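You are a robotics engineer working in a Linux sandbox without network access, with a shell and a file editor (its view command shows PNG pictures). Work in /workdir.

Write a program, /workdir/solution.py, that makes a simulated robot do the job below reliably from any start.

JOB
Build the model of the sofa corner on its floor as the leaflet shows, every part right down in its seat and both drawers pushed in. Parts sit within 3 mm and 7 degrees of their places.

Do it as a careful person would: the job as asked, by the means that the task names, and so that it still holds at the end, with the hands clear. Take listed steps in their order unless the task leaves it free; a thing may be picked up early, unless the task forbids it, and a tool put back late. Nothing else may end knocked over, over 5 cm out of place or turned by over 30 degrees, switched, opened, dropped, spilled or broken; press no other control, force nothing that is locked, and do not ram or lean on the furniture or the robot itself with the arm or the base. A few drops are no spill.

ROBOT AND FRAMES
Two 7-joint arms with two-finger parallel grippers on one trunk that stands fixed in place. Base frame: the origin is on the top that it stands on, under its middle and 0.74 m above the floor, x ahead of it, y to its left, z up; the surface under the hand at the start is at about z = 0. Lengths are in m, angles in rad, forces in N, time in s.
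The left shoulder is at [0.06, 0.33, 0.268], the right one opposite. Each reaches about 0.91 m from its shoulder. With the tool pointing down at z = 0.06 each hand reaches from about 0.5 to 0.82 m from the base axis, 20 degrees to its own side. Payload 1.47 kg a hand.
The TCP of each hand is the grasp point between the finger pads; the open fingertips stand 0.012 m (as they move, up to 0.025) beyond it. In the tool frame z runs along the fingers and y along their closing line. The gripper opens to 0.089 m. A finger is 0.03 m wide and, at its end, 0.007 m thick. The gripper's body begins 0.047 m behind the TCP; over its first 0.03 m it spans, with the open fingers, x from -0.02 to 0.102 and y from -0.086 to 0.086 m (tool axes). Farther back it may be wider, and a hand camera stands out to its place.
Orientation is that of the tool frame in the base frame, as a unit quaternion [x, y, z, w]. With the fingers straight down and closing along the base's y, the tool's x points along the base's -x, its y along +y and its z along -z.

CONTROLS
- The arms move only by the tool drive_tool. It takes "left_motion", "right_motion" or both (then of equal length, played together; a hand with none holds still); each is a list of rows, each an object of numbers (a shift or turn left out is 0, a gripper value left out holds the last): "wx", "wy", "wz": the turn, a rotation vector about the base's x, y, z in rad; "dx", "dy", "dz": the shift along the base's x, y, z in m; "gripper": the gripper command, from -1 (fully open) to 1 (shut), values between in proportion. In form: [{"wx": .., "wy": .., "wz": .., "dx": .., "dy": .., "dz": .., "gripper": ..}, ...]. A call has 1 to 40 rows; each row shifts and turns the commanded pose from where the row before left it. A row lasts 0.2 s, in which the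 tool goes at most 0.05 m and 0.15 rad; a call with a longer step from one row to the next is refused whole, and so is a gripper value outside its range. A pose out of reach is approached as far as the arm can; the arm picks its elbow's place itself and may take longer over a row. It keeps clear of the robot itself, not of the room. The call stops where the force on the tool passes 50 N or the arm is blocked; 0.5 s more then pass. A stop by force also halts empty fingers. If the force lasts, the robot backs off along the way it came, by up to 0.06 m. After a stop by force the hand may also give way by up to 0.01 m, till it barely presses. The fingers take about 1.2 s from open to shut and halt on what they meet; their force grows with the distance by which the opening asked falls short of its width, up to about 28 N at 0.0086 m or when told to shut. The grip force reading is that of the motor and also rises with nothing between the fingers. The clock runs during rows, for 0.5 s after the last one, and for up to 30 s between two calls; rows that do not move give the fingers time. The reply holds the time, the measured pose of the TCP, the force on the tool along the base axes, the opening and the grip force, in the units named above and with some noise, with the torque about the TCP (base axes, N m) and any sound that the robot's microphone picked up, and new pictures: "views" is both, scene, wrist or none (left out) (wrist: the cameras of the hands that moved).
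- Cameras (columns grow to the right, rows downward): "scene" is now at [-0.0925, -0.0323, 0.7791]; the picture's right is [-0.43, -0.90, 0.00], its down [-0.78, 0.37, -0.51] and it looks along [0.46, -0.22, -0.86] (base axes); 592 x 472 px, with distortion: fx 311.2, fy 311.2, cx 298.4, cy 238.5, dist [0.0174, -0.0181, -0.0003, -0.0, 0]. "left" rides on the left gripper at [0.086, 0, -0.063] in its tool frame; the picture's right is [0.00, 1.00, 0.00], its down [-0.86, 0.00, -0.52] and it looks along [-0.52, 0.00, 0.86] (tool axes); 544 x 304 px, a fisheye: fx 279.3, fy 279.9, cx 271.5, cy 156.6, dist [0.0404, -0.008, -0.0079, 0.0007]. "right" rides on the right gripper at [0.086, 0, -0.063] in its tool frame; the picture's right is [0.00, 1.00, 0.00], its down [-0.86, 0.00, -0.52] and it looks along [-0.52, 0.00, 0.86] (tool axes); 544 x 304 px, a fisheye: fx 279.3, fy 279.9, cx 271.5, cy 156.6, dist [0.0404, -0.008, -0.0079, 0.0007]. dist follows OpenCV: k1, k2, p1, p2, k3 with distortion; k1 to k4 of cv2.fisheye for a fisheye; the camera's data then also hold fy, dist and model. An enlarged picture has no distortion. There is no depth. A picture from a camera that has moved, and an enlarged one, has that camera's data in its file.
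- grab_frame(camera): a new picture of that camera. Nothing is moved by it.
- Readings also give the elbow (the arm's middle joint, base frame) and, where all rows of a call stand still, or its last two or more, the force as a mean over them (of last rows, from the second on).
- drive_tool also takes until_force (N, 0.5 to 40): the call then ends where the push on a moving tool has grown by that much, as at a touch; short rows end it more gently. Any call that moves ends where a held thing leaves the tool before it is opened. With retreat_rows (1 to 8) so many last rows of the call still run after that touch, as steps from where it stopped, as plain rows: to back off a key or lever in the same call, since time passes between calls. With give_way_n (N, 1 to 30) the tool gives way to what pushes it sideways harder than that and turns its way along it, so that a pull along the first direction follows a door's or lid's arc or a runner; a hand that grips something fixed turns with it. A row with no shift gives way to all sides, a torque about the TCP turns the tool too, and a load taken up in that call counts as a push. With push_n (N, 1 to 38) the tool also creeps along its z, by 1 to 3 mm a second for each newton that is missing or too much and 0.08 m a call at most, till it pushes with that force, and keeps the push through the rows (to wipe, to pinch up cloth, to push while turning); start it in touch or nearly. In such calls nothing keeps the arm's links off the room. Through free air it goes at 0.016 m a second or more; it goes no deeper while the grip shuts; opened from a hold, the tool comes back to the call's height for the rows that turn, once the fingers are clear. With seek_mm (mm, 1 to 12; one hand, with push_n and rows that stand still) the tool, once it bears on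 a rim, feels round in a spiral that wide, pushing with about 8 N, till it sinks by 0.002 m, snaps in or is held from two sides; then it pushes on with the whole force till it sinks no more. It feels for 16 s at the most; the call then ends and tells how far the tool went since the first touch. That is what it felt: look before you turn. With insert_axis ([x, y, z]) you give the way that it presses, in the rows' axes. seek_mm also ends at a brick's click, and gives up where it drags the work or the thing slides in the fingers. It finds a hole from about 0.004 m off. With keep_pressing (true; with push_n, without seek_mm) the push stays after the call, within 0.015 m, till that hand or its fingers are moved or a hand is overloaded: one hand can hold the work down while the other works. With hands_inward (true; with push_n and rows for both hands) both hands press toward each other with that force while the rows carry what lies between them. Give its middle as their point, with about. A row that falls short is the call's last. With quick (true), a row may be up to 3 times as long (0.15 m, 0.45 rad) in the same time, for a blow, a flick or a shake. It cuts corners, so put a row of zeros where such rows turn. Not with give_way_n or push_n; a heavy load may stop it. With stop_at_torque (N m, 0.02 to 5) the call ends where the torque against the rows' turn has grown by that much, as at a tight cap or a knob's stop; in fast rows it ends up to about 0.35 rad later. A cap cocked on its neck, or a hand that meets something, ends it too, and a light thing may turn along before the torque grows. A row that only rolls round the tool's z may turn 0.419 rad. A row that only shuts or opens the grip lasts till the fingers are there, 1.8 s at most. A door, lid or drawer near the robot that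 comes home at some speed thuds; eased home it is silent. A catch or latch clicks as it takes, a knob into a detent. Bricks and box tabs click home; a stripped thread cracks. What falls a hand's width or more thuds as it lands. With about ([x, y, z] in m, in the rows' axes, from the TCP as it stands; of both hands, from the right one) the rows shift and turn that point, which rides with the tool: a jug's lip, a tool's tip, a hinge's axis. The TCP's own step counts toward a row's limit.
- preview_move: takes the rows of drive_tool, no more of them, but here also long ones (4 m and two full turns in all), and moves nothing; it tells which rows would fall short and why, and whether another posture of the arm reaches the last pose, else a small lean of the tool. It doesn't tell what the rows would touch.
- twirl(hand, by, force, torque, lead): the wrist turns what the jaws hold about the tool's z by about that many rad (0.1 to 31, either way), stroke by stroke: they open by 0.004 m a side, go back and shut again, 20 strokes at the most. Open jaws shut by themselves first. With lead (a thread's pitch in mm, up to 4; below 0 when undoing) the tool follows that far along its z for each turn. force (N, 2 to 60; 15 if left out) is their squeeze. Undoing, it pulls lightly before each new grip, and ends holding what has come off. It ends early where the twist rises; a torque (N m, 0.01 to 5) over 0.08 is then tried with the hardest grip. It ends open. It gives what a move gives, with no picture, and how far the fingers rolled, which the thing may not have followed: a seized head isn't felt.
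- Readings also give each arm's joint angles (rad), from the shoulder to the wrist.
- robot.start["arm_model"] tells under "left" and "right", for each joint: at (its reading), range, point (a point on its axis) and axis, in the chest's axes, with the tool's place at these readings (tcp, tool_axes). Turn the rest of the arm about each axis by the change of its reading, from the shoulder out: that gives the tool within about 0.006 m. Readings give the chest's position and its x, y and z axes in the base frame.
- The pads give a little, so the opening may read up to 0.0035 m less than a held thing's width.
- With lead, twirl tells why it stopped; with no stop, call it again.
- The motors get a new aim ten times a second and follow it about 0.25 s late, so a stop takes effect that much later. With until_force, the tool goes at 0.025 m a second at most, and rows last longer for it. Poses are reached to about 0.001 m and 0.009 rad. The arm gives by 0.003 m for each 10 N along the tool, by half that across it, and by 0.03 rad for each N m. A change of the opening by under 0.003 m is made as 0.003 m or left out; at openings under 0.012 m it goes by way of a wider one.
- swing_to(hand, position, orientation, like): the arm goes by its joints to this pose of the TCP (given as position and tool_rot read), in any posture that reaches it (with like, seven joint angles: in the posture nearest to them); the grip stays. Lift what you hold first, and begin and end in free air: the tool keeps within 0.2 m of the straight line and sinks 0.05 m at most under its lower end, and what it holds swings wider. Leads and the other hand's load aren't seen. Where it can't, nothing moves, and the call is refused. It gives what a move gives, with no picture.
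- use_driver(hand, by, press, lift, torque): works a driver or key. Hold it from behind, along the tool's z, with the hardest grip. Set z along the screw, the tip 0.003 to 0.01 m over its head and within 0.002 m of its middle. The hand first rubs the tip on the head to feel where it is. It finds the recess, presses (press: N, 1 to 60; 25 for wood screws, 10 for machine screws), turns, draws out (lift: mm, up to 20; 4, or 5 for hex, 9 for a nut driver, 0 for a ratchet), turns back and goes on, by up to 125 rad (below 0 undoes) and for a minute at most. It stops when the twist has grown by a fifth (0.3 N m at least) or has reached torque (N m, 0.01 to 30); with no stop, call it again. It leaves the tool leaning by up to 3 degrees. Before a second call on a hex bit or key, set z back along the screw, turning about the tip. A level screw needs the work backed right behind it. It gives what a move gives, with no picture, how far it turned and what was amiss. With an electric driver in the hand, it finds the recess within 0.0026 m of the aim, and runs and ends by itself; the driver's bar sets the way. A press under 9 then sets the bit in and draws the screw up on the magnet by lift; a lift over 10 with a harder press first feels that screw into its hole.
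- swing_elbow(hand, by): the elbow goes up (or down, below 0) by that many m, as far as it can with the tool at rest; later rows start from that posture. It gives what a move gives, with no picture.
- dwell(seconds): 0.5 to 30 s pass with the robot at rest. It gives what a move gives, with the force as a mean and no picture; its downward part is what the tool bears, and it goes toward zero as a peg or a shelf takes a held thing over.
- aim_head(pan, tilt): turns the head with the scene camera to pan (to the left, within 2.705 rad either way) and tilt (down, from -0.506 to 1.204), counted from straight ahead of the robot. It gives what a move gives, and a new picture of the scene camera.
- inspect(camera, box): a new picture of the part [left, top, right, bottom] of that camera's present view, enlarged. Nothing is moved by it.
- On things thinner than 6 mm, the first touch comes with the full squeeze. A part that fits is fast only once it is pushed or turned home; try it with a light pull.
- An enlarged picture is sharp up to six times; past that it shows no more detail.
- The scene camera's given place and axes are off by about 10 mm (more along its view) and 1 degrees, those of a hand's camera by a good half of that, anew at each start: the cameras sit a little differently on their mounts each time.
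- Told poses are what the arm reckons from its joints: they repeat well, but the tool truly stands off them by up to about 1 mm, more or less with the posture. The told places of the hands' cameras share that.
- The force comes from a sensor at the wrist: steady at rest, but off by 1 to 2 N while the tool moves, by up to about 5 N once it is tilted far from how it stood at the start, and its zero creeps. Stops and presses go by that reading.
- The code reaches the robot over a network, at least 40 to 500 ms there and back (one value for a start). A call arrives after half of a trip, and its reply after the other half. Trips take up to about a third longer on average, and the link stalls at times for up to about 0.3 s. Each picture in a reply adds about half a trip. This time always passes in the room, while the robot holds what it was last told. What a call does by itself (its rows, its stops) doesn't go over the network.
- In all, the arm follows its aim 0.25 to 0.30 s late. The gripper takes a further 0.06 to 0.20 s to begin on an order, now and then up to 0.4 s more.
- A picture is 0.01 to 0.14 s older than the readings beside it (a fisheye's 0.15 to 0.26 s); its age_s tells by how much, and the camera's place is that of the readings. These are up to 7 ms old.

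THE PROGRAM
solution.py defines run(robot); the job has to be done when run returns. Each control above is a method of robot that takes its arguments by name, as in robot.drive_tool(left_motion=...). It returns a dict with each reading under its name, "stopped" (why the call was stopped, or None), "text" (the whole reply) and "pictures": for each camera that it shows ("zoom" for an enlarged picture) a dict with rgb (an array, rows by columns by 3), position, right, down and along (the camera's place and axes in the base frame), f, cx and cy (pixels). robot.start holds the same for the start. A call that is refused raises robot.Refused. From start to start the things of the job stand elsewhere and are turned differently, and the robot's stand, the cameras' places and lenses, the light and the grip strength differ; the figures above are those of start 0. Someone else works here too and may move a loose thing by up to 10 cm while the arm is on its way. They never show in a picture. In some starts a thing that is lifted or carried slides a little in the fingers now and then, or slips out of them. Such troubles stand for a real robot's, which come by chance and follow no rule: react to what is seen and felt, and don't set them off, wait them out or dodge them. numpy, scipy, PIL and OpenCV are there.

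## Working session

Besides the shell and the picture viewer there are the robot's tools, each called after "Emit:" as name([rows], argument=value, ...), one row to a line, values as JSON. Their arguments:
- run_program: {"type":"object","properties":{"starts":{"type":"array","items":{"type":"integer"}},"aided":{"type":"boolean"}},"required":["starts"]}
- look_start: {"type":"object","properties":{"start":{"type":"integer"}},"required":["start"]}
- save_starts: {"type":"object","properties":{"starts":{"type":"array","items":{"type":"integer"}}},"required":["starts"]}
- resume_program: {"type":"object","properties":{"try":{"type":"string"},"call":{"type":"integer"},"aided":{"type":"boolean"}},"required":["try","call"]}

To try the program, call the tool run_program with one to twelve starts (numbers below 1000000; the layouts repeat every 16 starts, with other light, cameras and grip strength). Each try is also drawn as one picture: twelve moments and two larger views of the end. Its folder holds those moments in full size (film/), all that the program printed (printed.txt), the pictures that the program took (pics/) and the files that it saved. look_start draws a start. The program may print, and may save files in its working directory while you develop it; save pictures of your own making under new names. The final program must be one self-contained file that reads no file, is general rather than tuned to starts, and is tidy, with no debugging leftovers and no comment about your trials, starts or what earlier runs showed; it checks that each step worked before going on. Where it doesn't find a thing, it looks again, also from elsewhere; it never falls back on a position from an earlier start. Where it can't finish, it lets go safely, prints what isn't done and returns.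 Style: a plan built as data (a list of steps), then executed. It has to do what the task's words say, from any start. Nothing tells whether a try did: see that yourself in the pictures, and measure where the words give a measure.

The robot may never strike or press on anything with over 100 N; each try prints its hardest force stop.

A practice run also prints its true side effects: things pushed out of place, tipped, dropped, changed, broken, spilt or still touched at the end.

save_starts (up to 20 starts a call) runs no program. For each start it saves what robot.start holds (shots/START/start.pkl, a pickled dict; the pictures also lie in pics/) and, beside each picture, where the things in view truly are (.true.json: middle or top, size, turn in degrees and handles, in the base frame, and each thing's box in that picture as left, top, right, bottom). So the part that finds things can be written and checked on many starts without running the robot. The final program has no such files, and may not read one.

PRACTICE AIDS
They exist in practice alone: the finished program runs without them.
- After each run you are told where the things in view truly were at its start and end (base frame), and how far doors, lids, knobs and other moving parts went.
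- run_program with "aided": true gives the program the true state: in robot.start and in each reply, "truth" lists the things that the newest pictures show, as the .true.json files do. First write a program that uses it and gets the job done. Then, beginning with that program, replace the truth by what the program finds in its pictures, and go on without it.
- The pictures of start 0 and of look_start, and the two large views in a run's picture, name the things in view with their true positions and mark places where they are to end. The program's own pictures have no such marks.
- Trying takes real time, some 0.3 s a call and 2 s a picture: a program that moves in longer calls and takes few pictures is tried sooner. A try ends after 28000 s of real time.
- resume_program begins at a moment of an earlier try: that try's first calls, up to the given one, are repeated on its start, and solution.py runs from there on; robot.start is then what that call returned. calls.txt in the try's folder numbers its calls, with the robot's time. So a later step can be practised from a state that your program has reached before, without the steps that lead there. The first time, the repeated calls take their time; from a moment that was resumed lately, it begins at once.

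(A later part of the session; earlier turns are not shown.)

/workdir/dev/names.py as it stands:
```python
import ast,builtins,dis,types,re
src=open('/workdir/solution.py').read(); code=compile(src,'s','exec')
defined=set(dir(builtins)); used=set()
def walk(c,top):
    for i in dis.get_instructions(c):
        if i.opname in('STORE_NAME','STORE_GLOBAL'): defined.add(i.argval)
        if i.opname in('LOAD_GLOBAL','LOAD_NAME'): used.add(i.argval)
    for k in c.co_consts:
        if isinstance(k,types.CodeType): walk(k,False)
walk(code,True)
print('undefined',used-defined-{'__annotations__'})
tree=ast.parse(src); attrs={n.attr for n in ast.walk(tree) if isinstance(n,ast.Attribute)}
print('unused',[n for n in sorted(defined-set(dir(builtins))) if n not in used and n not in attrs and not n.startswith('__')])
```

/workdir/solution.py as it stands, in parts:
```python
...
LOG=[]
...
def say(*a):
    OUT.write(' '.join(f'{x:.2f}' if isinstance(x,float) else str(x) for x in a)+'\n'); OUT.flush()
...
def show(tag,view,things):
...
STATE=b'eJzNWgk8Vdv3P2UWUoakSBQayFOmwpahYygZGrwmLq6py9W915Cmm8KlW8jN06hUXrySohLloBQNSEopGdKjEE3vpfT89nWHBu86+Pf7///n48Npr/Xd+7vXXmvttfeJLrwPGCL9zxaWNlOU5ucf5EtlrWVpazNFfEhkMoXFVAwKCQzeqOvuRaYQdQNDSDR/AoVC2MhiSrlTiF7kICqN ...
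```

```bash
cd /workdir; python dev/clean.py; python dev/names.py; grep -c "say(\|show(\|LOG\|STATE" solution.py; grep -n "^shove\|^found table\|^seat\|^set down\|TROUBLE\|^None" runs/065_start94/log.txt | cut -c1-150 | head -14
```

```text
attributes never read set()
functions never used {'__post_init__', 'run'}
2717 lines; longest 150
undefined set()
unused ['run']
0
2:found table top [ 291.02 -255.92   50.63] [ 0.   -0.64 -0.77] 92.74 ([0.7, 0.74, 0.66], 0.9)
4:None None to None None
5:TROUBLE the table top can't be taken as it was seen
9:found table top [ 291.02 -255.97   50.6 ] [-0.   -0.64 -0.77] 92.83 ([0.67, 0.65, 0.76], 0.9)
24:shove R table top from [ 291. -256.   51.] w0 t-0/-0 m0/0 h[0, -13, -11] so0 to [ 293.73 -330.83   53.87] [-0.   -0.64 -0.77]
26:found table top [ 296.81 -263.82   34.25] [0. 0. 1.] 76.72 ([0.69, 0.81, 0.81, 0.79, 0.72], 0.91)
28:None None to None None
29:TROUBLE the table top can't be taken as it was seen
31:found table top [ 296.63 -263.6    34.25] [0. 0. 1.] 76.83 ([0.8, 0.82], 0.92)
68:set down R pad from [ 374. -272.   96.] w64 t-13/-0 m9/9 h[0, 15, -5] so14 to [436.95  60.    20.4 ] [ 0. -1.  0.]
70:TROUBLE the pad is not where it was seen
100:set down L armrest from [ 345. -296.   87.] w17 t-20/-30 m9/9 h[0, -6, 13] so14 to [370. 150.   0.] [0. 0. 1.]
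103:TROUBLE the armrest could not be reached without a touch
146:set down R table top from [ 297. -264.   34.] w54 t-0/-0 m9/9 h[-25, 0, 5] so14 to [370. 180.   0.] [0. 0. 1.]
```

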